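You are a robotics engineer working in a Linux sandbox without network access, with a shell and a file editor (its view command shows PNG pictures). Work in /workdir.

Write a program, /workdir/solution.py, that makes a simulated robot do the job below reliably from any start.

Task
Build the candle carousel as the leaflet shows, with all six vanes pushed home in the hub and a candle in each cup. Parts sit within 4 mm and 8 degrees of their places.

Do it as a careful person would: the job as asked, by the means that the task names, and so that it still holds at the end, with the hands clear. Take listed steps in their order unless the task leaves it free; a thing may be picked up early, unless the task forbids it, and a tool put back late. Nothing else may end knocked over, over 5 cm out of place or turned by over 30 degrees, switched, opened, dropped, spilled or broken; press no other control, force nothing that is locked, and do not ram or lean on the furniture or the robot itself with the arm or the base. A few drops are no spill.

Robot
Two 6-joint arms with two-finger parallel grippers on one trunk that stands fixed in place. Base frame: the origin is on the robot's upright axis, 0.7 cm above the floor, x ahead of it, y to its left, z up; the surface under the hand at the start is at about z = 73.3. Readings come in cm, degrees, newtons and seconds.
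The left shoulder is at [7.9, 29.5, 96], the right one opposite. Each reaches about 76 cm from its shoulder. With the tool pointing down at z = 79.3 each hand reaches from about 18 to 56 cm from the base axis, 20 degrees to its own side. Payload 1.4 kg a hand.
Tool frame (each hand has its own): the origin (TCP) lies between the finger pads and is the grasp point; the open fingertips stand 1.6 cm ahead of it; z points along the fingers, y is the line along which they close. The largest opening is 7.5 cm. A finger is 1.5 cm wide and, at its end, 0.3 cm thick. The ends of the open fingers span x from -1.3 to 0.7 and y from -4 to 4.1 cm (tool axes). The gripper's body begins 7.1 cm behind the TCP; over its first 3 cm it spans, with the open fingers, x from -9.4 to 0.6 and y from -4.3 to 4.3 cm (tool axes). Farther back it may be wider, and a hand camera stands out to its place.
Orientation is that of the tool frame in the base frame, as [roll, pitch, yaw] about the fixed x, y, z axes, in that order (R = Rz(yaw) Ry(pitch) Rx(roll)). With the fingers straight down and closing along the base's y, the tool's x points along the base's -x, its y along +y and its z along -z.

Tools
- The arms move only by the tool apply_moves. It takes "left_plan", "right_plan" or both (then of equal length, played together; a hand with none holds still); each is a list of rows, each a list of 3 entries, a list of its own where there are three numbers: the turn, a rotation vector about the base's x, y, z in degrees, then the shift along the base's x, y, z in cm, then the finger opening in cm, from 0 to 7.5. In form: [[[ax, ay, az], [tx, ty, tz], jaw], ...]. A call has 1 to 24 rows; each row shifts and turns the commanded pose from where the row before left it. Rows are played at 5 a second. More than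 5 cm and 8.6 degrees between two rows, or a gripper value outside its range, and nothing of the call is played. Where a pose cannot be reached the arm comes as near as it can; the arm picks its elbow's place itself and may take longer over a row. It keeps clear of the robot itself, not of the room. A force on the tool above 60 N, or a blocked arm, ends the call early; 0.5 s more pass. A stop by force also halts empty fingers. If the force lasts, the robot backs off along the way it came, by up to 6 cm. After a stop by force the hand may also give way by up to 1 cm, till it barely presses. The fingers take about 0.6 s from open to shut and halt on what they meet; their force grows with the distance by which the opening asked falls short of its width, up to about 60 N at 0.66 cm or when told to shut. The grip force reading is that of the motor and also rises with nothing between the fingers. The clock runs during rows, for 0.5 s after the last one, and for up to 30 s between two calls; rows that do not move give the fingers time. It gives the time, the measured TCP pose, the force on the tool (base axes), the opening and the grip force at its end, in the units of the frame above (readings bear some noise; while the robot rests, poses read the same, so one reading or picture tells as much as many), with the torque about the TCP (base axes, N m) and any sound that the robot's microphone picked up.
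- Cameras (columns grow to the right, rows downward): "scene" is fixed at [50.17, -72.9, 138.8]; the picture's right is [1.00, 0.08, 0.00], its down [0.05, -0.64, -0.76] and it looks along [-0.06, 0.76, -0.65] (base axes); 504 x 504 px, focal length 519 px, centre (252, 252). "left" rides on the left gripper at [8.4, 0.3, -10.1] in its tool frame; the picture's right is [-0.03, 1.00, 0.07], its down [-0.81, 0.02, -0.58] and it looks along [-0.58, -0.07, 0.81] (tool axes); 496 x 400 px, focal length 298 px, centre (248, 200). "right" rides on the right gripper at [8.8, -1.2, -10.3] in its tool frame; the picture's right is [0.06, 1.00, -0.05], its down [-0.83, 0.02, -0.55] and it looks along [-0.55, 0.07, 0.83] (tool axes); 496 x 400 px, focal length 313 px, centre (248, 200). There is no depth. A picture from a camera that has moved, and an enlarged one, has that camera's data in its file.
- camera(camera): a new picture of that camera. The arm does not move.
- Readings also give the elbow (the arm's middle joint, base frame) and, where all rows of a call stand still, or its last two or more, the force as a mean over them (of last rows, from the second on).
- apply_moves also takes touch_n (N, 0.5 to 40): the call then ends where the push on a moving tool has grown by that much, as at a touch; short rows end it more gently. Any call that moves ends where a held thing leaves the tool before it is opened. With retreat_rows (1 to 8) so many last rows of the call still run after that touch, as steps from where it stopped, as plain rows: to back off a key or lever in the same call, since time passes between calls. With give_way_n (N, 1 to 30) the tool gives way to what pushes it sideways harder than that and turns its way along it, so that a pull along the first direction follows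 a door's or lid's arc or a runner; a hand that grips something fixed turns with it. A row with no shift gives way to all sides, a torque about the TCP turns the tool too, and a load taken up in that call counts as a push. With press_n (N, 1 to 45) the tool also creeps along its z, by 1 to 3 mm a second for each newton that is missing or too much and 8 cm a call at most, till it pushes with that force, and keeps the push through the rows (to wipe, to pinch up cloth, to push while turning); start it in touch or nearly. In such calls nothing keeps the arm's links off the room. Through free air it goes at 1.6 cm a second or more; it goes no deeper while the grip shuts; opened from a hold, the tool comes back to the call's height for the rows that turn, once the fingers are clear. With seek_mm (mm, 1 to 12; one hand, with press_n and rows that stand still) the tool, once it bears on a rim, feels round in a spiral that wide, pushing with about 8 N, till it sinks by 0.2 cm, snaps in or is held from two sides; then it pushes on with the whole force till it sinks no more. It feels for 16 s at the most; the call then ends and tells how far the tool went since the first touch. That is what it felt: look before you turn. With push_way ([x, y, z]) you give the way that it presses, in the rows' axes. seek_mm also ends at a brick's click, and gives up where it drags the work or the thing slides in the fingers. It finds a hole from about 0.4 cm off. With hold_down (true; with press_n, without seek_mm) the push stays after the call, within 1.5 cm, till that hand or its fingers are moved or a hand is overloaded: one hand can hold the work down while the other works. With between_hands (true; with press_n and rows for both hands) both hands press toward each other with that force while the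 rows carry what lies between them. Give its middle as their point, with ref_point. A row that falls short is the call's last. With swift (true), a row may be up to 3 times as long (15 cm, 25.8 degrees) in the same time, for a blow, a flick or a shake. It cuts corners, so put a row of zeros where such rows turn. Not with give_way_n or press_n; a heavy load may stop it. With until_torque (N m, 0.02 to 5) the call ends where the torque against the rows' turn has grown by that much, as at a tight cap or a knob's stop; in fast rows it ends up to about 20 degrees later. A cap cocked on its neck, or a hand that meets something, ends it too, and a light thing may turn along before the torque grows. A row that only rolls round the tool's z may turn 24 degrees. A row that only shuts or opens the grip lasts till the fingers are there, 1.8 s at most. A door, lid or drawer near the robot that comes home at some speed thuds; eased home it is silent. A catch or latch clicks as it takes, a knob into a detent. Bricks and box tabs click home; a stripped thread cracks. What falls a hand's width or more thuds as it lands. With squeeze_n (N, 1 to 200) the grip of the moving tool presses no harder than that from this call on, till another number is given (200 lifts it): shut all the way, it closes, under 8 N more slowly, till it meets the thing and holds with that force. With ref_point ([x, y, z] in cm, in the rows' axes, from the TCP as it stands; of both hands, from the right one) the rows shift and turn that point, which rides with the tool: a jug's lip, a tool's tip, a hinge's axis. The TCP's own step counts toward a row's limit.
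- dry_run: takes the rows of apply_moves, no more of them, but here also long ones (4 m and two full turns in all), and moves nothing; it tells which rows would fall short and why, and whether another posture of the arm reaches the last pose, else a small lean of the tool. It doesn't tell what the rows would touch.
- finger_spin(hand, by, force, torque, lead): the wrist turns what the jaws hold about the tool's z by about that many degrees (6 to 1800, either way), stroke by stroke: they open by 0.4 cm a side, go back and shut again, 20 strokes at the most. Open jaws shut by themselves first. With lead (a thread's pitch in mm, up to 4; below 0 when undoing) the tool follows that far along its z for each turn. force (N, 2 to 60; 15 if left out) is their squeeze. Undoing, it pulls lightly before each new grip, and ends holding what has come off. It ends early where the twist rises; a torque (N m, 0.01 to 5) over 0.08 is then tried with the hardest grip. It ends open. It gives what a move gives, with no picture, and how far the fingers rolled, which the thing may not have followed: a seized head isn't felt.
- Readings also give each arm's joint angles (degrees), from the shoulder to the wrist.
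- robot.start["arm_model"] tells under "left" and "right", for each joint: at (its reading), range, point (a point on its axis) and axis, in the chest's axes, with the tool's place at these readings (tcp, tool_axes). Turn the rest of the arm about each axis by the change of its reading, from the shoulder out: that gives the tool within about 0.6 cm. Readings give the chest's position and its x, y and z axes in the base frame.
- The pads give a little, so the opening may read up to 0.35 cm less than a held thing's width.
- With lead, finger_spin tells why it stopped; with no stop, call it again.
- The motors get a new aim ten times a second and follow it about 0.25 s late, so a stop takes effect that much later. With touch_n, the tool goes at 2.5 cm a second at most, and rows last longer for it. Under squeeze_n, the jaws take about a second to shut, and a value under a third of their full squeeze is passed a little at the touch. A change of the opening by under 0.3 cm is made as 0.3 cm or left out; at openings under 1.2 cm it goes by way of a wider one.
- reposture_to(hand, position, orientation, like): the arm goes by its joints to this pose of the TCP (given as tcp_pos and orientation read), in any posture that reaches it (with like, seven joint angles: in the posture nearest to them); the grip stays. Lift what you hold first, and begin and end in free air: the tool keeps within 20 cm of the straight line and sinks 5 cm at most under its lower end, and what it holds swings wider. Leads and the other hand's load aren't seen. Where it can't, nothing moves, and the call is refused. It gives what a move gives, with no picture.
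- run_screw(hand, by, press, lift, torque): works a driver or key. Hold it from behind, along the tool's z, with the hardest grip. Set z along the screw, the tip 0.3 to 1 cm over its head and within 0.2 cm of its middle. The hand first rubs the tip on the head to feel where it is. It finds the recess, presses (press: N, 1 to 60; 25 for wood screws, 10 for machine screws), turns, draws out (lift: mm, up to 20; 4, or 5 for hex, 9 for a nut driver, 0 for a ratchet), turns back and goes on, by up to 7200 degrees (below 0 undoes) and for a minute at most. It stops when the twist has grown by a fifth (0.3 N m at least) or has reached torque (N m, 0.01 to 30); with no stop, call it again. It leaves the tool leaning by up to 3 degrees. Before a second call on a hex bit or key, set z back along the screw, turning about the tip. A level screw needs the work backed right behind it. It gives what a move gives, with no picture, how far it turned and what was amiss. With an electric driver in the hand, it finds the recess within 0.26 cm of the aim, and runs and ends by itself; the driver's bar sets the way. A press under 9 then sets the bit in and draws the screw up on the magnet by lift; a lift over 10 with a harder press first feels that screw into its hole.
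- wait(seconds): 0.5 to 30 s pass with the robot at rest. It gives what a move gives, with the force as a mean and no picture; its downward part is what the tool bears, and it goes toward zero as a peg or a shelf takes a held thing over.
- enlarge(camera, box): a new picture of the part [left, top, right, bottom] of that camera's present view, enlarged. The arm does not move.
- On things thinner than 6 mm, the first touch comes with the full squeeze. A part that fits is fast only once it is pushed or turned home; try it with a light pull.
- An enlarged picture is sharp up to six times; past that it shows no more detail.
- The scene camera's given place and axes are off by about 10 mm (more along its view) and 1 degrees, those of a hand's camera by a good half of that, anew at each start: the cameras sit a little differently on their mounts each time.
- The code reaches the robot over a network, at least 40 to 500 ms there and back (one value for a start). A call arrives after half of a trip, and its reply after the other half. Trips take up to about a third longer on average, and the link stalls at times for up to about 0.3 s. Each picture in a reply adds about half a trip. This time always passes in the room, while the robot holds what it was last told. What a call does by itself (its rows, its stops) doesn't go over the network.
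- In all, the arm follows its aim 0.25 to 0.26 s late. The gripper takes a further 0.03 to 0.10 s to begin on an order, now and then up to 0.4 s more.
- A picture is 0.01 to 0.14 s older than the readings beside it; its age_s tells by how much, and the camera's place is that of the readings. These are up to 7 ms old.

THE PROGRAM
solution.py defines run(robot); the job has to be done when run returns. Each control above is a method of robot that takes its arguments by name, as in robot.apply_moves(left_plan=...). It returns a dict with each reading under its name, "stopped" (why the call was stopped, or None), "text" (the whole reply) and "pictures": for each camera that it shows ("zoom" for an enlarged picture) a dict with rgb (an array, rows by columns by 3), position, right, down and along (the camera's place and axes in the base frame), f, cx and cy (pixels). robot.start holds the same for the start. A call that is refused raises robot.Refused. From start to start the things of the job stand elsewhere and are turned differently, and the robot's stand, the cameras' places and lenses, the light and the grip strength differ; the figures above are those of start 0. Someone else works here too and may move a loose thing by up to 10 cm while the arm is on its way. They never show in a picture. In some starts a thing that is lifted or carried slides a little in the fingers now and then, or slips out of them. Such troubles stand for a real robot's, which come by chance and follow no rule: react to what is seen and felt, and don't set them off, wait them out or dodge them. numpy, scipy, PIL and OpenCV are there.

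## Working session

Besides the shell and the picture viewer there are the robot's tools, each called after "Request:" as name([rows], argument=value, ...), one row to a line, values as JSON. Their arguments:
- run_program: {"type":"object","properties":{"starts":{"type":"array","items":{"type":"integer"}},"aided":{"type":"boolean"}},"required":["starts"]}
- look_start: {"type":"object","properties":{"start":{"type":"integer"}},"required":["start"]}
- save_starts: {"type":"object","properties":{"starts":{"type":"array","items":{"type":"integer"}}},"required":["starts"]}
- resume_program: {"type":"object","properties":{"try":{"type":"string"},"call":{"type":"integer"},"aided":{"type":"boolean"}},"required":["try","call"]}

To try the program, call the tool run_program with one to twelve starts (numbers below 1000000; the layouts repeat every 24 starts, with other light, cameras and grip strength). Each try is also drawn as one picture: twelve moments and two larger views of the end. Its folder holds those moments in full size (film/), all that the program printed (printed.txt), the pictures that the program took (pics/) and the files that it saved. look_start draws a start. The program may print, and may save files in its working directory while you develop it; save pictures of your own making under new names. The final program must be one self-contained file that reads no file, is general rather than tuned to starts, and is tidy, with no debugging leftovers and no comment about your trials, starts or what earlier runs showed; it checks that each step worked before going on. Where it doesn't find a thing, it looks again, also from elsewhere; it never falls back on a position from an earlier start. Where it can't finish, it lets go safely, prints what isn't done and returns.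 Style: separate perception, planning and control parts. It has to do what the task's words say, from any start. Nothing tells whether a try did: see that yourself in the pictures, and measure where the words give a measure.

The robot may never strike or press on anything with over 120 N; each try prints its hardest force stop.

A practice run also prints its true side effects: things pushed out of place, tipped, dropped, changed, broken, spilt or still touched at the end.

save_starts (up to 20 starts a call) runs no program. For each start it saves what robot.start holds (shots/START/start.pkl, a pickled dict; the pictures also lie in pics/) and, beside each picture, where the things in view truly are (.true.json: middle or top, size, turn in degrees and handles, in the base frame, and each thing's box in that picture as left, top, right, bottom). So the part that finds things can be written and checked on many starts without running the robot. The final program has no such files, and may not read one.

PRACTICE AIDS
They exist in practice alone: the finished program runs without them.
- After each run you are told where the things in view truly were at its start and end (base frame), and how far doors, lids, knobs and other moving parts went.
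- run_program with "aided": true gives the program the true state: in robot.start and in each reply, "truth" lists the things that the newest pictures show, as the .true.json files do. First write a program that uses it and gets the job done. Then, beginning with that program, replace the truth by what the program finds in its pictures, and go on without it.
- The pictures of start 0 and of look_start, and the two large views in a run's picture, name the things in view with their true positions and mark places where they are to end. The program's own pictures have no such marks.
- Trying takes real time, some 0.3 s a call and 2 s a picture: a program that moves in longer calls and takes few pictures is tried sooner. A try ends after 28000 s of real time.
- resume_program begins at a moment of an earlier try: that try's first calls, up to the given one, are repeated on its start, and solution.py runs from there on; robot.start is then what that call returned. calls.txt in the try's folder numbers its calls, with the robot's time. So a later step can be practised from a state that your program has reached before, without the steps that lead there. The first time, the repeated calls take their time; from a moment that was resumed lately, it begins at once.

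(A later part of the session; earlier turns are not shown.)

```bash
cd /workdir && cat src/d_view.py src/e_fit.py src/f_belief.py
```

```text
# ----------------------------------------------------------------------------------------
# Perception: pictures, fitting shapes to them, and one joint estimate of where things are.
# ----------------------------------------------------------------------------------------

# Each paint's hue and its leeway, then its least and greatest saturation.
PAINTS = {PLAIN: (0, 181, 0, 1), WOOD: (42, 26, 0.1, 0.75), WAX: (40, 24, 0.35, 1),
          RED: (-10, 26, 0.3, 1), GREEN: (125, 55, 0.1, 1), WHITE: (0, 181, 0, 0.3),
          BRASS: (42, 24, 0.2, 1), BROWN: (20, 40, 0.05, 1), GREY: (0, 181, 0, 0.3)}


class View:
    """One picture with its lens; the camera's pose is kept elsewhere."""

    def __init__(self, picture):
        self.rgb = picture["rgb"]
        self.f = picture["f"]
        self.centre = np.array([picture["cx"], picture["cy"]]) - 0.5
        self.size = np.array(self.rgb.shape[1::-1])
        levels = cv2.GaussianBlur(self.rgb.astype(np.float32), (0, 0), 0.9)
        around = cv2.GaussianBlur(levels, (0, 0), 4) + 20
        gx, gy = (cv2.Scharr(levels, -1, i, 1 - i) / (32 * around) for i in (1, 0))
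        gx, gy = (cv2.transform(g, 1.6 * np.eye(3) - 1 / 3) for g in (gx, gy))
        self.tensor = cv2.merge([cv2.transform(g, np.ones((1, 3)))
                                 for g in (gx * gx, gx * gy, gy * gy)])
        hue, saturation, _ = cv2.split(cv2.cvtColor(levels, cv2.COLOR_RGB2HSV))
        by_hue = sum((abs(wrap(np.arange(361) - middle)) < leeway) << paint
                     for paint, (middle, leeway, _, _) in PAINTS.items())
        by_saturation = sum((abs(np.linspace(0, 1, 101) - (low + high) / 2) <= (high - low) / 2)
                            << paint for paint, (_, _, low, high) in PAINTS.items())
        self.paints = np.uint16(by_hue[np.int16(hue)] & by_saturation[np.int16(saturation * 100)])

    @cached_property
    def halved(self):
        cx, cy = (self.centre + 0.5) / 2
        rgb = cv2.resize(self.rgb, None, fx=0.5, fy=0.5, interpolation=cv2.INTER_AREA)
        return View({"rgb": rgb, "f": self.f / 2, "cx": cx, "cy": cy})

    def pixels(self, points):
        return self.centre + self.f * points[..., :2] / np.maximum(points[..., 2:], 0.5)

    def rays(self, pixels):
        return np.c_[(pixels - self.centre) / self.f, np.ones(len(pixels))]

    def shows(self, pixels, border=3):
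        return np.all((pixels > border) & (pixels < self.size - 1 - border), -1)

    def contrast(self, pixels, normals):
        """Strength of the edges across the given normals; pixels is a 2-d array of points."""
        t = cv2.remap(self.tensor, np.float32(pixels), None, cv2.INTER_LINEAR)
        nx, ny = np.moveaxis(np.float32(normals), -1, 0)
        across = t[..., 0] * nx * nx + 2 * t[..., 1] * nx * ny + t[..., 2] * ny * ny
        return np.sqrt(np.abs(across)) - np.sqrt(np.abs(t[..., 0] + t[..., 2] - across))

    def painted(self, pixels, paint):
        """A weight that is low where the colour can't be the given paint."""
        flags = cv2.remap(self.paints, np.float32(pixels), None, cv2.INTER_NEAREST)
        return np.float32([0.2, 1])[(flags >> np.uint16(paint)) & 1]

    def likeness(self, pixels, normals, paint):
        """How much the picture looks like the border of something with the given paint."""
        c = np.maximum(self.contrast(pixels, normals), 0)
        return c / (c + 0.04) * self.painted(pixels - 2.5 * normals, paint)

    def edges_near(self, pixels, normals, paint, reach):
        """Offsets and strengths of the edges met along each normal."""
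        steps = np.arange(-reach - 1, reach + 2.0)
        line = pixels[:, None] + steps[:, None] * normals[:, None]
        aside = (normals[:, ::-1] * (1, -1))[:, None]
        c = sum(self.contrast(line + k * aside, normals[:, None]) for k in (-1.3, 0, 1.3)) / 3
        before, here, after = c[:, :-2], c[:, 1:-1], c[:, 2:]
        peak = (here > before) & (here >= after) & (here > 0.008)
        offsets = steps[1:-1] + peak * 0.5 * (after - before) / (2 * here - before - after + 1e-9)
        inside = self.painted(line[:, 1:-1] - 2.5 * normals[:, None], paint[:, None])
        return offsets, peak * here / (np.abs(here) + 0.04) * inside

    def seeds(self, paint, step, reach):
        """Pixels on a grid that have the given paint and a strong edge within reach."""
        strong = np.uint8(self.tensor[..., 0] + self.tensor[..., 2] > 0.04**2)
        near = cv2.dilate(strong, np.ones((2 * reach + 1,) * 2))
        return step * np.argwhere(((self.paints >> paint) & near)[::step, ::step])[:, ::-1]


def camera_pose(picture):
    return pose(np.array([picture[k] for k in ("right", "down", "along")]).T, picture["position"])


@dataclass
class Fit:
    """Where a shape lies before a camera, and how well the picture bears that out."""
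    relative: np.ndarray
    information: np.ndarray
    pull: np.ndarray
    quality: float
    wholeness: float
    support: int
    surprise: float

    @property
    def merit(self):
        return self.quality * min(1.0, 0.8 + self.support / 300) - 0.004 * self.surprise

    @property
    def credit(self):
        """A stricter merit, for fits that come out of a wide search."""
        return min(self.merit, self.wholeness)


def all_round(scores, normals):
    """A mean of scores along an outline that is high only if it is so on every side."""
    weights = np.maximum(level(np.arange(0, 360, 60))[:, :2] @ normals.T, 0)**4 + 0.01
    return np.prod((weights / weights.sum(1, keepdims=True)) @ scores, 0)**(1 / 6)


class Matcher:
    """Aligns a shape's outline with the edges of a view.

    The seven unknowns are a nudge of the pose, in camera axes, and the change of size.
    `hidden` tells which points, in camera coordinates, other things cover."""

    def __init__(self, view, shape, relative, scale, spread, hidden=None):
        self.view, self.shape, self.hidden = view, shape, hidden
        self.relative, self.scale = relative, scale
        self.spread = spread + 1e-8 * np.eye(7)
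        self.stiffness = np.linalg.inv(self.spread)

    def visible(self, change, most):
        """The part of the shape's outline that the view should show."""
        relative, scale = nudge(self.relative, change[:6]), self.scale + change[6]
        outline = self.shape.outline(inverse(relative)[:3, 3] / scale)
        points = apply(relative, scale * outline[0])
        keep = np.flatnonzero(self.view.shows(self.view.pixels(points)) & (points[:, 2] > 2))
        keep = keep[::len(keep) // (2 * most) + 1]
        if self.hidden and len(keep):
            keep = keep[~self.hidden(points[keep])]
        return [column[keep[::len(keep) // most + 1]] for column in outline]

    def trace(self, change, outline):
        """Outline pixels, their normals, paints, depths and slopes against the unknowns."""
        relative, scale = nudge(self.relative, change[:6]), self.scale + change[6]
        arms, along, outward = (column @ relative[:3, :3].T for column in outline[:3])
        points = scale * arms + relative[:3, 3]
        pixels = self.view.pixels(points)
        normals = unit(self.view.pixels(points + 0.01 * along) - pixels)[:, ::-1] * (1, -1)
        normals[np.sum(normals * (self.view.pixels(points + 0.01 * outward) - pixels), 1) < 0] *= -1
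        depth = points[:, 2:]
        slope = np.c_[normals, -np.sum(normals * points[:, :2] / depth, 1)] * self.view.f / depth
        slopes = np.c_[slope, np.radians(np.cross(scale * arms, slope)), np.sum(slope * arms, 1)]
        return pixels, normals, outline[3] * outward.any(1), depth[:, 0], slopes

    def slides(self, change, count):
        """Starting values that slide the whole outline onto strong edges."""
        pixels, normals, paint, depth, _ = self.trace(change, self.visible(change, 120))
        if len(pixels) < 12:
            return []
        f, relative = self.view.f, nudge(self.relative, change[:6])
        ray = self.view.rays(pixels).mean(0)
        slope = np.c_[np.eye(2), -ray[:2]] * f / depth.mean()
        arm = ray * depth.mean() - relative[:3, 3]
        slopes = np.c_[slope, np.radians(np.cross(arm, slope)), slope @ arm / self.scale]
        spread = slopes @ self.spread @ slopes.T + np.eye(2)
        reach = np.minimum(3.5 * np.sqrt(np.diag(spread)), 130)
        if reach.max() < 6:
            return [change]
        step = max(1.5, reach.max() / 40)
        grid = np.stack(np.meshgrid(*(np.arange(-r, r, step) for r in reach)), -1)
        shifts = grid.reshape(-1, 2)
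        score = self.view.likeness(pixels[:, None] + shifts, normals[:, None], paint[:, None])
        score = cv2.GaussianBlur(score.mean(0).reshape(grid.shape[:2]), (0, 0), 1.0)
        peak = (score == cv2.dilate(score, np.ones((5, 5)))).ravel()
        weighted = shifts @ np.linalg.inv(spread)
        score = score.ravel() * peak * np.exp(-0.02 * np.sum(weighted * shifts, 1))
        best = [i for i in np.argsort(-score)[:count] if score[i] > 0.6 * score.max()]
        return [change + self.spread @ slopes.T @ weighted[i] for i in best] + [change]

    def refine(self, change, blurs):
        outline = self.visible(change, 150)
        for blur in (*blurs, 2, 1.3):
            if blur == 2:
                outline = self.visible(change, 400)
            pixels, normals, paint, depth, slopes = self.trace(change, outline)
            if len(pixels) < 12:
                return None
            offsets, strength = self.view.edges_near(pixels, normals, paint, int(2.5 * blur) + 2)
            noise = np.maximum(0.4 * blur, 0.012 * self.view.f / depth)
            trust = min(1.0, 80 / len(pixels)) / noise**2
            # Blur makes a whole outline look a little swollen or shrunk; that is allowed for.
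            swelling = (paint != PLAIN) * (0.4 + 0.008 * self.view.f / depth)
            expected = np.zeros((len(pixels), 1))
            for width in (blur, blur, 0.8 * blur, 0.7 * blur):
                pull = strength * np.exp(-0.5 * ((offsets - expected) / width)**2)
                chosen, weights = offsets[np.arange(len(pixels)), pull.argmax(1)], pull.max(1) * trust
                swollen = weights * swelling / (1 + weights @ swelling**2)
                weighted = slopes.T * weights - np.outer(slopes.T @ (weights * swelling), swollen)
                information = weighted @ slopes
                step = np.linalg.solve(information + self.stiffness,
                                       weighted @ chosen - self.stiffness @ change)
                expected = (slopes @ step + swelling * (swollen @ (chosen - slopes @ step)))[:, None]
            change = change + step
        near = np.abs(offsets - expected) < np.maximum(1.2, 3 * noise)[:, None]
        found = np.minimum((strength * near).max(1) / 0.35, 1)
        return Fit(nudge(self.relative, change[:6]), information,
                   (information + self.stiffness) @ change, found.mean(), all_round(found, normals),
                   len(pixels), change @ self.stiffness @ change)

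    def best(self, good=0.8):
        """The best fit, or None if too little is in view."""
        fits = []
        for change in self.slides(np.zeros(7), 3):
            for blurs in ((3,), (14, 8, 5, 3)):
                if max((fit.merit for fit in fits), default=0) < good:
                    fits += filter(None, [self.refine(change, blurs)])
        return max(fits, key=lambda fit: fit.merit, default=None)

    def scores(self, shifts):
        """How well the outline matches the picture after each of many shifts in space."""
        outline = self.visible(np.zeros(7), 60)
        if len(outline[0]) < 12:
            return np.zeros(len(shifts))
        _, normals, paint, _, _ = self.trace(np.zeros(7), outline)
        points = np.float32(apply(self.relative, self.scale * outline[0]))[:, None]
        return np.concatenate([
            all_round(self.view.likeness(self.view.pixels(points + some), normals[:, None],
                                         paint[:, None]), normals)
            for some in np.array_split(np.float32(shifts), len(shifts) // 5000 + 1)])


class Frame:
    """A camera, a tool or a part, placed in its parent's frame."""

    def __init__(self, kind, parent, local):
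        self.kind, self.parent, self.local = kind, parent, local
        self.slot = None
        self.astray = False

    @property
    def pose(self):
        return self.parent.pose @ self.local if self.parent else self.local

    def slopes(self):
        """The nudge of the local pose for each of this frame's unknowns."""
        return np.eye(6)

    def correct(self, step):
        self.local = nudge(self.local, step)


class Linkage(Frame):
    """An arm's end; its unknowns are the offsets of the joints' readings."""

    def __init__(self, parent, kinematics, q):
        super().__init__("linkage", parent, kinematics.forward(q))
        self.kinematics, self.q, self.offsets = kinematics, q, np.zeros(6)

    def slopes(self):
        return self.kinematics.jacobian(self.q + self.offsets)

    def correct(self, step):
        self.offsets = self.offsets + step
        self.local = self.kinematics.forward(self.q + self.offsets)


class Belief:
    """A Kalman filter over the kit's size and the poses of all frames."""

    def __init__(self):
        self.scale = 1.0
        self.spread = np.array([[0.03**2]])
        self.frames = []

    def add(self, frame, doubt):
        frame.slot = slice(len(self.spread), len(self.spread) + 6)
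        self.spread = np.pad(self.spread, (0, 6))
        self.frames.append(frame)
        self.loosen(frame, doubt)
        return frame

    def remove(self, frame):
        self.spread = np.delete(np.delete(self.spread, frame.slot, 0), frame.slot, 1)
        self.frames.remove(frame)
        for i, each in enumerate(self.frames):
            each.slot = slice(1 + 6 * i, 7 + 6 * i)

    def loosen(self, frame, doubt, about=None):
        """Add doubt in the parent's axes, for shifts and for turns about a point of the parent."""
        root = carry(np.zeros(3) if about is None else frame.local[:3, 3] - about) * doubt
        self.spread[frame.slot, frame.slot] += root @ root.T

    def fade(self, frame, local, doubt, keep=0.0):
        """Draw a frame toward the given local pose, keeping a share of what was known."""
        frame.local = between(local, frame.local, keep)
        self.spread[frame.slot] *= keep
        self.spread[:, frame.slot] *= keep
        self.loosen(frame, np.sqrt(1 - keep**2) * np.array(doubt))

    def slopes(self, frame, seen_from):
        """Slopes, against all unknowns, of a frame's nudge in another's axes and of the size."""
        slopes = np.zeros((7, len(self.spread)))
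        slopes[6, 0] = frame.kind != "tool"
        point, axes = frame.pose[:3, 3], seen_from.pose[:3, :3]
        for link, sign in ((frame, 1), (seen_from, -1)):
            while link:
                outer = link.parent.pose[:3, :3] if link.parent else np.eye(3)
                restate = carry((point - link.pose[:3, 3]) @ outer, axes.T @ outer)
                slopes[:6, link.slot] += sign * restate @ link.slopes()
                link = link.parent
        return slopes

    def relation(self, frame, seen_from):
        """A frame's pose in another frame, and the spread of that pose and of its size."""
        slopes = self.slopes(frame, seen_from)
        return inverse(seen_from.pose) @ frame.pose, slopes @ self.spread @ slopes.T

    def attach(self, frame, parent):
        """From now on the frame moves with the new parent."""
        change = np.eye(len(self.spread))
        change[frame.slot] = self.slopes(frame, parent)[:6]
        self.spread = change @ self.spread @ change.T
        frame.local, frame.parent = inverse(parent.pose) @ frame.pose, parent

    def absorb(self, frame, seen_from, information, pull, noise=0):
        """Take in a finding on a frame's pose in another frame, given in information form;
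        `noise` is the spread of further errors that the finding knows nothing of."""
        slopes = self.slopes(frame, seen_from)
        shared = self.spread @ slopes.T
        gain = shared @ np.linalg.inv(np.eye(7) + information @ (slopes @ shared + noise))
        step = gain @ pull
        spread = self.spread - gain @ information @ shared.T
        self.spread = (spread + spread.T) / 2
        self.scale += step[0]
        for each in self.frames:
            each.correct(step[each.slot])
```

```bash
cd /workdir && cat src/g_world.py src/h_eyes.py
```

```text
class Arm:
    """What is known of one arm: its readings, its frames and the room that it takes up."""

    SIGNS = {"left": (-1, 1, 1, 1, 1, -1), "right": (1, 1, 1, 1, -1, 1)}
    PLAY = np.array([0.15, 0.09, 0.03, 0, 0, 0])
    STIFFNESS = np.array([8000, 8000, 8000, 1000, 1000, 700]) * np.radians(1)**2
    SAG = (0.1, 0.1, 0.1, 0.25, 0.25, 0.25)

    def __init__(self, side, start, belief):
        self.side, self.belief = side, belief
        self.kinematics = Kinematics(start["arm_model"][side], np.array(start["chest position"]))
        self.q, self.opening = self._joints(start), start[f"{side}_grip_width"]
        self.outward = np.sign(self.kinematics.shoulder[1])
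        self.flex = np.zeros(6)
        self.grasp = None
        stand = belief.add(Frame("stand", None, pose()), (0.7, 0.7, 0.7, 0.2, 0.2, 0))
        self.linkage = belief.add(Linkage(stand, self.kinematics, self.q), (1, 2, 2, 3, 2, 3))
        self.tool = belief.add(Frame("tool", self.linkage, pose()), self.SAG)
        told = Rotation.from_euler("xyz", start[f"{side}_orientation"], degrees=True).as_matrix()
        mount = inverse(pose(told, start[f"{side}_tcp_pos"])) @ camera_pose(start["pictures"][side])
        self.camera = belief.add(Frame(side, self.tool, mount), (0.7, 0.7, 0.7, 0.5, 0.5, 0.5))

    def _joints(self, reply):
        angles = np.array(reply[f"{self.side}_joint angles"])[[0, 1, 3, 4, 5, 6]]
        return (angles - (0, 0, 0, 0, 90, 0)) * self.SIGNS[self.side]

    def read(self, reply):
        q = self._joints(reply)
        self.belief.fade(self.tool, pose(), self.SAG, np.exp(-0.03 - length(q - self.q) / 50))
        self.q, self.opening = q, reply[f"{self.side}_grip_width"]
        self.linkage.q = np.clip(self.linkage.q, q - self.flex - self.PLAY, q - self.flex + self.PLAY)
        self.linkage.correct(0)

    def tool_at(self, q):
        """Where the tool truly is at the given readings."""
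        link = self.linkage
        return link.parent.pose @ self.kinematics.forward(q + link.offsets) @ self.tool.local

    def joints_for(self, tool):
        """The readings at which the tool truly has the given pose."""
        link = self.linkage
        ideal = inverse(link.parent.pose) @ tool @ inverse(self.tool.local)
        return self.kinematics.solve(ideal) - link.offsets

    def room(self, q):
        """Degrees left before a joint's limit or the stretched elbow."""
        room = self.kinematics.room(q)
        return np.minimum(room.min(-1), (room[..., 2] - 8) / 2)

    def awkwardness(self, q):
        """A cost for each posture, infinite where it is out of reach."""
        room = self.room(q)
        cost = (np.maximum(14 - room, 0) / 7)**2 + (q[..., 4] / 70)**2 + (q[..., 5] / 150)**2
        return np.where(room > 3, cost, np.inf)

    def bearing(self, point):
        return heading(point - self.kinematics.shoulder)

    def hand(self, opening):
        """Balls (centre and radius) that stand for the gripper and its camera."""
        eye = self.camera.local[:3, 3]
        stalk = [(*at, 1.0) for at in spaced((0, 0, -11), eye, 2)]
        return np.vstack([hand_balls(round(opening, 1)), (*eye + (0.6, 0, -0.8), 1.8), *stalk])

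    def balls(self, q, opening):
        """Centres and radii of balls that stand for the whole arm."""
        hand = self.hand(opening)
        joints = self.kinematics.chain(q + self.linkage.offsets)
        links = [b + (a - b) * share for a, b, count in zip(joints, joints[1:], (7, 1, 7, 2, 1))
                 for share in np.arange(count) / count]
        centres = [apply(self.tool_at(q), hand[:, :3]),
                   apply(self.linkage.parent.pose, np.stack(links, -2))]
        return np.concatenate(centres, -2), np.r_[hand[:, 3], np.full(len(links), 4.5)]

    def guard(self, q):
        """Centres and radii of the zones that the robot itself keeps free of the other arm."""
        _, elbow, _, pitch, wrist, motor, tool = self.kinematics.chain(q)
        hand = apply(tool, [self.camera.local[:3, 3], (-4.4, 0, -10)])
        links = np.stack([elbow, (elbow + pitch) / 2, pitch, wrist, motor], -2)
        return np.concatenate([links, hand], -2), np.array([7, 7, 7.8, 5, 4.5, 2.5, 4.5])


def deflection(arm, q, point, force):
    """How far each joint must be led, in degrees, for a point of the tool to exert a force."""
    return arm.kinematics.jacobian(q + arm.linkage.offsets, point)[:3].T @ force / arm.STIFFNESS


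def spacing(centres, radii, other_centres, other_radii):
    """The least gap between two sets of balls."""
    distances = length(centres[..., :, None, :] - other_centres[..., None, :, :])
    return (distances - radii[:, None] - other_radii).min((-2, -1))


class World:
    """The arms, the fixed camera, the board and the parts whose places are known."""

    def __init__(self, start):
        self.belief = Belief()
        self.arms = [Arm(side, start, self.belief) for side in ("left", "right")]
        self.overview = self.belief.add(
            Frame("scene", None, camera_pose(start["pictures"]["scene"])), (1.3, 1.3, 1.8, 1, 1, 1))
        self.board = self.base = None
        self.parts = []
        self.tried = []

    @property
    def scale(self):
        return self.belief.scale

    def other(self, arm):
        return self.arms[arm is self.arms[0]]

    def of_kind(self, kind):
        return [part for part in self.parts if part.kind == kind]

    def the(self, kind):
        return self.of_kind(kind)[0]

    def loose(self, kind=None):
        """The parts that lie about."""
        return [part for part in self.parts
                if part.parent is self.board and part is not self.base and kind in (None, part.kind)]

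    def forget(self, part):
        for child in [other for other in self.parts if other.parent is part]:
            self.forget(child)
        self.parts.remove(part)
        self.belief.remove(part)

    def held_by(self, arm):
        return next((part for part in self.parts if part.parent is arm.tool), None)

    def model(self, frame):
        """The shape of a part or a tool, and its size."""
        for arm in self.arms:
            if frame is arm.tool:
                return hand_shape(round(arm.opening, 1)), 1.0
        return SHAPES[frame.kind], self.scale

    def points(self, frame, points):
        """Points of the unit-sized model, in the room."""
        return apply(frame.pose, self.model(frame)[1] * np.asarray(points))

    def middle(self, part):
        return self.points(part, SHAPES[part.kind].middle)

    def screens(self, frame, spot, eyes):
        """For each eye, whether a part or a tool stands between it and a spot, or nearly so."""
        (shape, scale), inward = self.model(frame), inverse(frame.pose)
        return shape.hides(apply(inward, eyes) / scale, apply(inward, spot) / scale, 0.6)


def turns(yaws, *tilts):
    return [rot(yaw * Z) @ rot(tilt) for yaw in yaws for tilt in tilts or [0 * Z]]


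@dataclass
class Looks:
    """How to search for a kind of part: a point of it, its paint there, and how it may lie."""
    count: int
    least: float
    anchor: tuple
    paint: int
    usual: list
    fallen: list


LOOKS = {
    "base": Looks(1, 0.6, (0, 0, PLATE_TOP), PLAIN, turns(range(-180, 0, 6)), []),
    "turntable": Looks(1, 0.6, (0, -2.8, 1.5), WHITE, turns(range(0, 360, 25)),
                       turns(range(0, 360, 8), 104 * X, -104 * X)),
    "post": Looks(2, 0.6, (0, 0, 8), RED, turns([0]), turns(range(0, 180, 5), 90 * Y)),
    "hub": Looks(1, 0.7, (1.7, 0, 1.8), RED, turns(range(0, 360, 50)),
                 turns(range(0, 360, 15), -90 * Y, -133 * Y)),
    "bridge": Looks(1, 0.7, (3, 0, 0.6), GREEN, turns(np.arange(0, 360, 8)),
                    turns(np.arange(0, 360, 8), 90 * X)),
    "vane": Looks(6, 0.66, (8, 0, 0), WOOD, turns(range(0, 360, 8), -5 * X, -35 * X), []),
    "candle": Looks(4, 0.8, (0, 0, 2.8), WAX, turns([0]), turns(range(0, 360, 15), 90 * Y)),
}
TABLE_HEIGHT = 73.3  # as told; only the first guess for the cameras
WORK_AREA = block((16, 76), (-58, 66), (TABLE_HEIGHT, TABLE_HEIGHT + 15))
FIT_NOISE = np.diag([0.015, 0.015, 0.05, 0.25, 0.25, 0.15, 0.002])**2


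def surroundings(points, margin):
    return np.vstack([points + margin * way for way in (X, -X, Y, -Y, Z, -Z)])


class Eyes:
    """Takes pictures and brings what they show into the world's estimate."""

    def __init__(self, robot, world):
        self.robot, self.world = robot, world
        self.lenses = {name: View(picture) for name, picture in robot.start["pictures"].items()}

    def _enlarged(self, camera, corner, size):
        box = [int(v) for v in (*corner, *(corner + size))]
        return self.robot.enlarge(camera=camera.kind, box=box)["pictures"]["zoom"]

    def _frame(self, camera, points):
        """Corner and size of the part of a camera's picture that holds the points."""
        lens = self.lenses[camera.kind]
        pixels = np.clip(lens.pixels(apply(inverse(camera.pose), points)), 0, lens.size)
        size = 2 * np.round(lens.size / 2 * np.clip((np.ptp(pixels, axis=0) / lens.size).max(),
                                                    1 / 6, 1))
        corner = np.round((pixels.min(0) + pixels.max(0) - size) / 2)
        return np.clip(corner, 0, lens.size - size), size

    def snap(self, camera, points=None):
        """A picture of all that a camera sees, or enlarged on some points of the room."""
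        whole = np.zeros(2), self.lenses[camera.kind].size
        return View(self._enlarged(camera, *(whole if points is None
                                             else self._frame(camera, points))))

    def panorama(self):
        """The fixed camera's view of the work area, joined from four enlarged pictures."""
        camera = self.world.overview
        corner, size = self._frame(camera, WORK_AREA)
        tiles = [[self._enlarged(camera, corner + size / 2 * (column, row), size / 2)
                  for column in range(2)] for row in range(2)]
        rgb = np.vstack([np.hstack([tile["rgb"] for tile in row]) for row in tiles])
        return View({**tiles[0][0], "rgb": rgb})

    def cover(self, camera, target=None):
        """A test of which points before a camera are hidden by anything but the target."""
        world, into_camera = self.world, inverse(camera.pose)
        bodies = [(*world.model(frame), into_camera @ frame.pose,
                   0.02 if frame.kind != "tool" else 0.1 if frame is camera.parent else 0.25)
                  for frame in world.parts + [arm.tool for arm in world.arms] if frame is not target]
        balls = np.vstack([np.c_[apply(into_camera, centres), radii][radii > 3]
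                           for centres, radii in (arm.balls(arm.q, arm.opening) for arm in world.arms
                                                  if camera is not arm.camera)])

        def behind(points, centres, radii):
            along = np.clip(unit(points) @ centres.T, 0, length(points)[:, None])
            return length(along[..., None] * unit(points)[:, None] - centres) < radii

        def hidden(points):
            covered = behind(points, balls[:, :3], balls[:, 3]).any(1)
            for shape, scale, place, grow in bodies:
                middle = apply(place, [scale * shape.middle])
                near = ~covered & behind(points, middle, scale * shape.radius + grow)[:, 0]
                if near.any():
                    inward = inverse(place)
                    covered[near] = shape.hides(apply(inward, points[near]) / scale,
                                                inward[:3, 3] / scale, grow)
            return covered

        return hidden

    def _matcher(self, view, camera, part):
        shape, scale = self.world.model(part)
        relative, spread = self.world.belief.relation(part, camera)
        return Matcher(view, shape, relative, scale, spread, self.cover(camera, part))

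    def _fit(self, view, camera, part):
        fit = self._matcher(view, camera, part).best()
        return fit if fit and fit.support >= (12 if part.parent is camera.parent else 25) else None

    def _accept(self, camera, part, fit):
        self.world.belief.absorb(part, camera, fit.information, fit.pull, FIT_NOISE)

    def match(self, view, camera, part, strays=False, least=0.5):
        """True if the view shows the part, False if it should but doesn't, None if it can't."""
        fit = self._fit(view, camera, part)
        if fit is None:
            return None
        if strays and (fit.merit < 0.7 or fit.surprise > 22) and self.regain(
                view, camera, part, [part.pose], max(fit.merit + 0.12, 0.66)):
            return True
        if fit.merit > least:
            self._accept(camera, part, fit)
        return bool(fit.merit > least)

    def regain(self, view, camera, part, places, least=0.62, enough=1.0):
        """Seek a part about other poses in the room, and keep the best one if it is convincing."""
        belief = self.world.belief
        spread, best = belief.spread, (least, None, part.local, belief.spread)
        for place in places:
            if best[0] < enough:
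                part.local, belief.spread = inverse(part.parent.pose) @ place, spread.copy()
                belief.loosen(part, (0.7, 0.7, 0.7, 8, 8, 8) if part.parent.kind == "tool"
                              else resting_doubt(part.kind), apply(part.local, SHAPES[part.kind].middle))
                fit = self._fit(view, camera, part)
                if fit and fit.credit > best[0]:
                    best = fit.credit, fit, part.local, belief.spread
        _, fit, part.local, belief.spread = best
        if fit:
            self._accept(camera, part, fit)
        return fit is not None

    def look(self, camera, *parts, margin=1.5, least=0.5):
        """Take one picture of the parts and tell for each whether it was seen."""
        shown = [self.world.points(part, self._matcher(self.lenses[camera.kind], camera, part)
                                   .visible(np.zeros(7), 100)[0]) for part in parts]
        if max(map(len, shown)) < 12:
            return [None] * len(parts)
        view = self.snap(camera, surroundings(np.vstack(shown), margin))
        unfixed = camera.parent, self.world.board
        return [self.match(view, camera, part, part.parent in unfixed, least) for part in parts]

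    def locate_camera(self, arm, views):
        """Find how the camera sits on the hand, from views of the fingers at several openings."""
        belief = self.world.belief

        def matcher(view, opening):
            relative, spread = belief.relation(arm.tool, arm.camera)
            return Matcher(view, hand_shape(opening), relative, 1.0, spread)

        shifts = block(*[np.arange(-2.7, 2.7, 0.14)] * 3)
        shifts = shifts[length(shifts) < 2.8]
        score = sum(matcher(view.halved, opening).scores(shifts) for view, opening in views)
        belief.fade(arm.camera, arm.camera.local @ shift(*-shifts[score.argmax()]),
                    (0.3, 0.3, 0.3, 0.5, 0.5, 0.5))
        for view, opening in views:
            fit = matcher(view, opening).best()
            if fit and fit.merit > 0.5:
                self._accept(arm.camera, arm.tool, fit)

    def guesses(self, view, camera, kind, rotations, hidden):
        """Poses in the room at which the view roughly shows such a part, the likeliest first."""
        world, looks, shape = self.world, LOOKS[kind], SHAPES[kind]
        eye, axes, scale = camera.pose[:3, 3], camera.pose[:3, :3], world.scale
        floor = world.board.pose[2, 3] if world.board else TABLE_HEIGHT + BOARD_THICKNESS
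        rays = view.rays(view.seeds(looks.paint, 1 + (kind in ("base", "vane")), 5)) @ axes.T
        rays, found = rays[unit(rays)[:, 2] < -0.3], []

        @lru_cache
        def cells(height):
            spots = eye + rays * (height - eye[2]) / rays[:, 2:]
            spots = spots[np.all((spots > WORK_AREA[0]) & (spots < WORK_AREA[-1]), 1)]
            spots = spots[~hidden((spots - eye) @ axes)] if len(spots) else spots
            cell = np.round(spots[:, :2] / (0.3 * (eye[2] - floor))) @ (1, 1000)
            return [spots[cell == key] for key in np.unique(cell)]

        for rotation in rotations:
            anchor = scale * rotation @ looks.anchor
            height = floor + anchor[2] - scale * (shape.corners @ rotation[2]).min()
            for spots in cells(round(height, 1)):
                guess = inverse(camera.pose) @ pose(rotation, spots.mean(0) - anchor)
                score = Matcher(view, shape, guess, scale, np.eye(7)).scores(
                    (spots - spots.mean(0)) @ axes)
                for _ in range(min(looks.count, 3) if len(rotations) > 1 else 8):
                    best = score.argmax()
                    found.append((score[best], pose(rotation, spots[best] - anchor)))
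                    score[length(spots - spots[best]) < 1.5] = 0
        return [place for score, place in sorted(found, key=lambda f: -f[0]) if score > 0.1]

    def search(self, view, camera, kind, rotations, strict=True):
        """Fits of parts of a kind anywhere in a view, the best first."""
        world, shape = self.world, SHAPES[kind]
        hidden = self.cover(camera, world.base)
        root = np.zeros((7, 7))
        root[:6, :6] = carry(np.zeros(3), camera.pose[:3, :3].T) * resting_doubt(kind)
        root[6, 6] = np.sqrt(world.belief.spread[0, 0])
        tried, fits = [], []
        for place in self.guesses(view.halved, camera, kind, rotations, hidden):
            middle = apply(place, shape.middle)
            if len(tried) < 6 + 4 * LOOKS[kind].count and sum(
                    length(middle - other) < 1.5 for other in tried) < 2:
                tried.append(middle)
                matcher = Matcher(view, shape, inverse(camera.pose) @ place, world.scale,
                                  root @ root.T, hidden)
                fits += filter(None, [matcher.refine(np.zeros(7), (5, 3, 3))])
        fits = sorted((fit for fit in fits if fit.credit > strict * LOOKS[kind].least),
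                      key=lambda fit: -fit.credit)
        middles = np.array([apply(fit.relative, shape.middle) for fit in fits])
        return [fit for i, fit in enumerate(fits) if np.all(length(middles[:i] - middles[i]) > 1)]

    def missing(self):
        return [kind for kind, looks in LOOKS.items() if len(self.world.of_kind(kind)) < looks.count]

    def discover(self, view, camera):
        """Add to the world those missing parts that a view shows."""
        world = self.world
        for fallen, (kind, looks) in itertools.product((False, True), LOOKS.items()):
            if kind not in self.missing() or not (world.board or kind == "base"):
                continue
            for fit in self.search(view, camera, kind, looks.fallen if fallen else looks.usual):
                if kind in self.missing() and self._unexplained(camera, kind, fit):
                    part = self._enter(kind, camera.pose @ fit.relative)
                    self.match(view, camera, part)
                    self.vet(camera, part)

    def review(self, camera, seek=True):
        """Check the loose parts against all that a camera sees, and seek the missing ones there."""
        world = self.world
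        view = self.panorama() if camera is world.overview else self.snap(camera)
        for part in world.of_kind("base") + world.loose():
            if self.match(view, camera, part) is False:
                self.vet(camera, part)
        if seek:
            self.discover(view, camera)
        if world.board:
            self.match(view, camera, world.board)

    def vet(self, camera, part):
        """Forget a loose part unless an enlarged picture bears it out, one way round or the other."""
        world, middle = self.world, self.world.middle(part)
        view = self.snap(camera, surroundings(world.points(part, SHAPES[part.kind].corners), 1.5))
        if part is world.base:
            self.match(view, camera, part)
        elif not self.regain(view, camera, part, [part.pose, turn(180 * Z, middle) @ part.pose],
                             LOOKS[part.kind].least):
            world.forget(part)

    def find_in_hand(self, arm, part):
        """Whether a hand's camera sees the part in the fingers, be it swung round in them."""
        swings = sorted(range(-90, 91, 15), key=abs)
        places = [part.pose @ turn(angle * X) for angle in swings[:9] if part.kind == "vane"]
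        places += [arm.tool.pose @ turn(angle * Y, arm.grasp.pinch) @ part.local for angle in swings]
        places += [part.pose @ shift(*step) for step in surroundings(np.zeros(3), 1.8)]
        return self.regain(self.snap(arm.camera), arm.camera, part, places, enough=0.85)

    def find_turns(self, view, camera):
        """Find how far the turntable and the hub with its vanes have turned in the carousel."""
        world = self.world
        for kind, period in (("turntable", 120), ("hub", 60)):
            for part in [part for part in world.of_kind(kind) if part.parent in world.parts]:
                self.regain(view, camera, part,
                            [part.pose @ turn(angle * Z) for angle in range(-period // 2, period // 2, 10)])
        vanes = [vane for vane in world.of_kind("vane") if vane.parent.kind == "hub"]
        if vanes:
            hub = vanes[0].parent

            def merit(local):
                hub.local = local
                fits = [self._fit(view, camera, vane) for vane in vanes]
                return sum(fit.merit if fit else 0.5 for fit in fits)

            hub.local = max([hub.local @ turn(angle * Z) for angle in range(0, 360, 60)], key=merit)

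    def find_base(self, camera):
        """Whether a camera sees the base, be it in another place."""
        world = self.world
        seen = self.look(camera, world.base)[0]
        if seen is False:
            view = self.snap(camera, world.points(world.base, block((-23, 23), (-23, 23), (0,))))
            places = [camera.pose @ fit.relative
                      for fit in self.search(view, camera, "base", LOOKS["base"].usual, False)[:3]]
            return bool(places) and self.regain(view, camera, world.base, places)
        return seen

    def _unexplained(self, camera, kind, fit):
        """Whether a fit lies on pixels that no known part accounts for."""
        shape = SHAPES[kind]
        inner = self.world.scale * (shape.middle + 0.8 * (shape.cloud[::3] - shape.middle))
        return self.cover(camera, self.world.base)(2 * apply(fit.relative, inner)).mean() < 0.6

    def _enter(self, kind, place):
        world = self.world
        doubt = resting_doubt(kind)
        if world.board is None:
            level_place = pose(rot(heading(place[:3, 0]) * Z), place[:3, 3])
            world.board = world.belief.add(Frame("board", None, level_place),
                                           (5, 5, 1.5, 0.1, 0.1, 5))
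            doubt = (0.3, 0.3, 0.01, 0.01, 0.01, 1)
        part = Frame(kind, world.board, inverse(world.board.pose) @ place)
        world.parts.append(world.belief.add(part, doubt))
        if kind == "base":
            world.base = part
        return part


def resting_doubt(kind):
    """How far the pose of a part that lies about may be from a rough guess."""
    tilt = {"vane": 12, "bridge": 8, "base": 0.1}.get(kind, 2)
    return np.array([0.7, 0.7, 0.7, tilt, tilt, 6])
```

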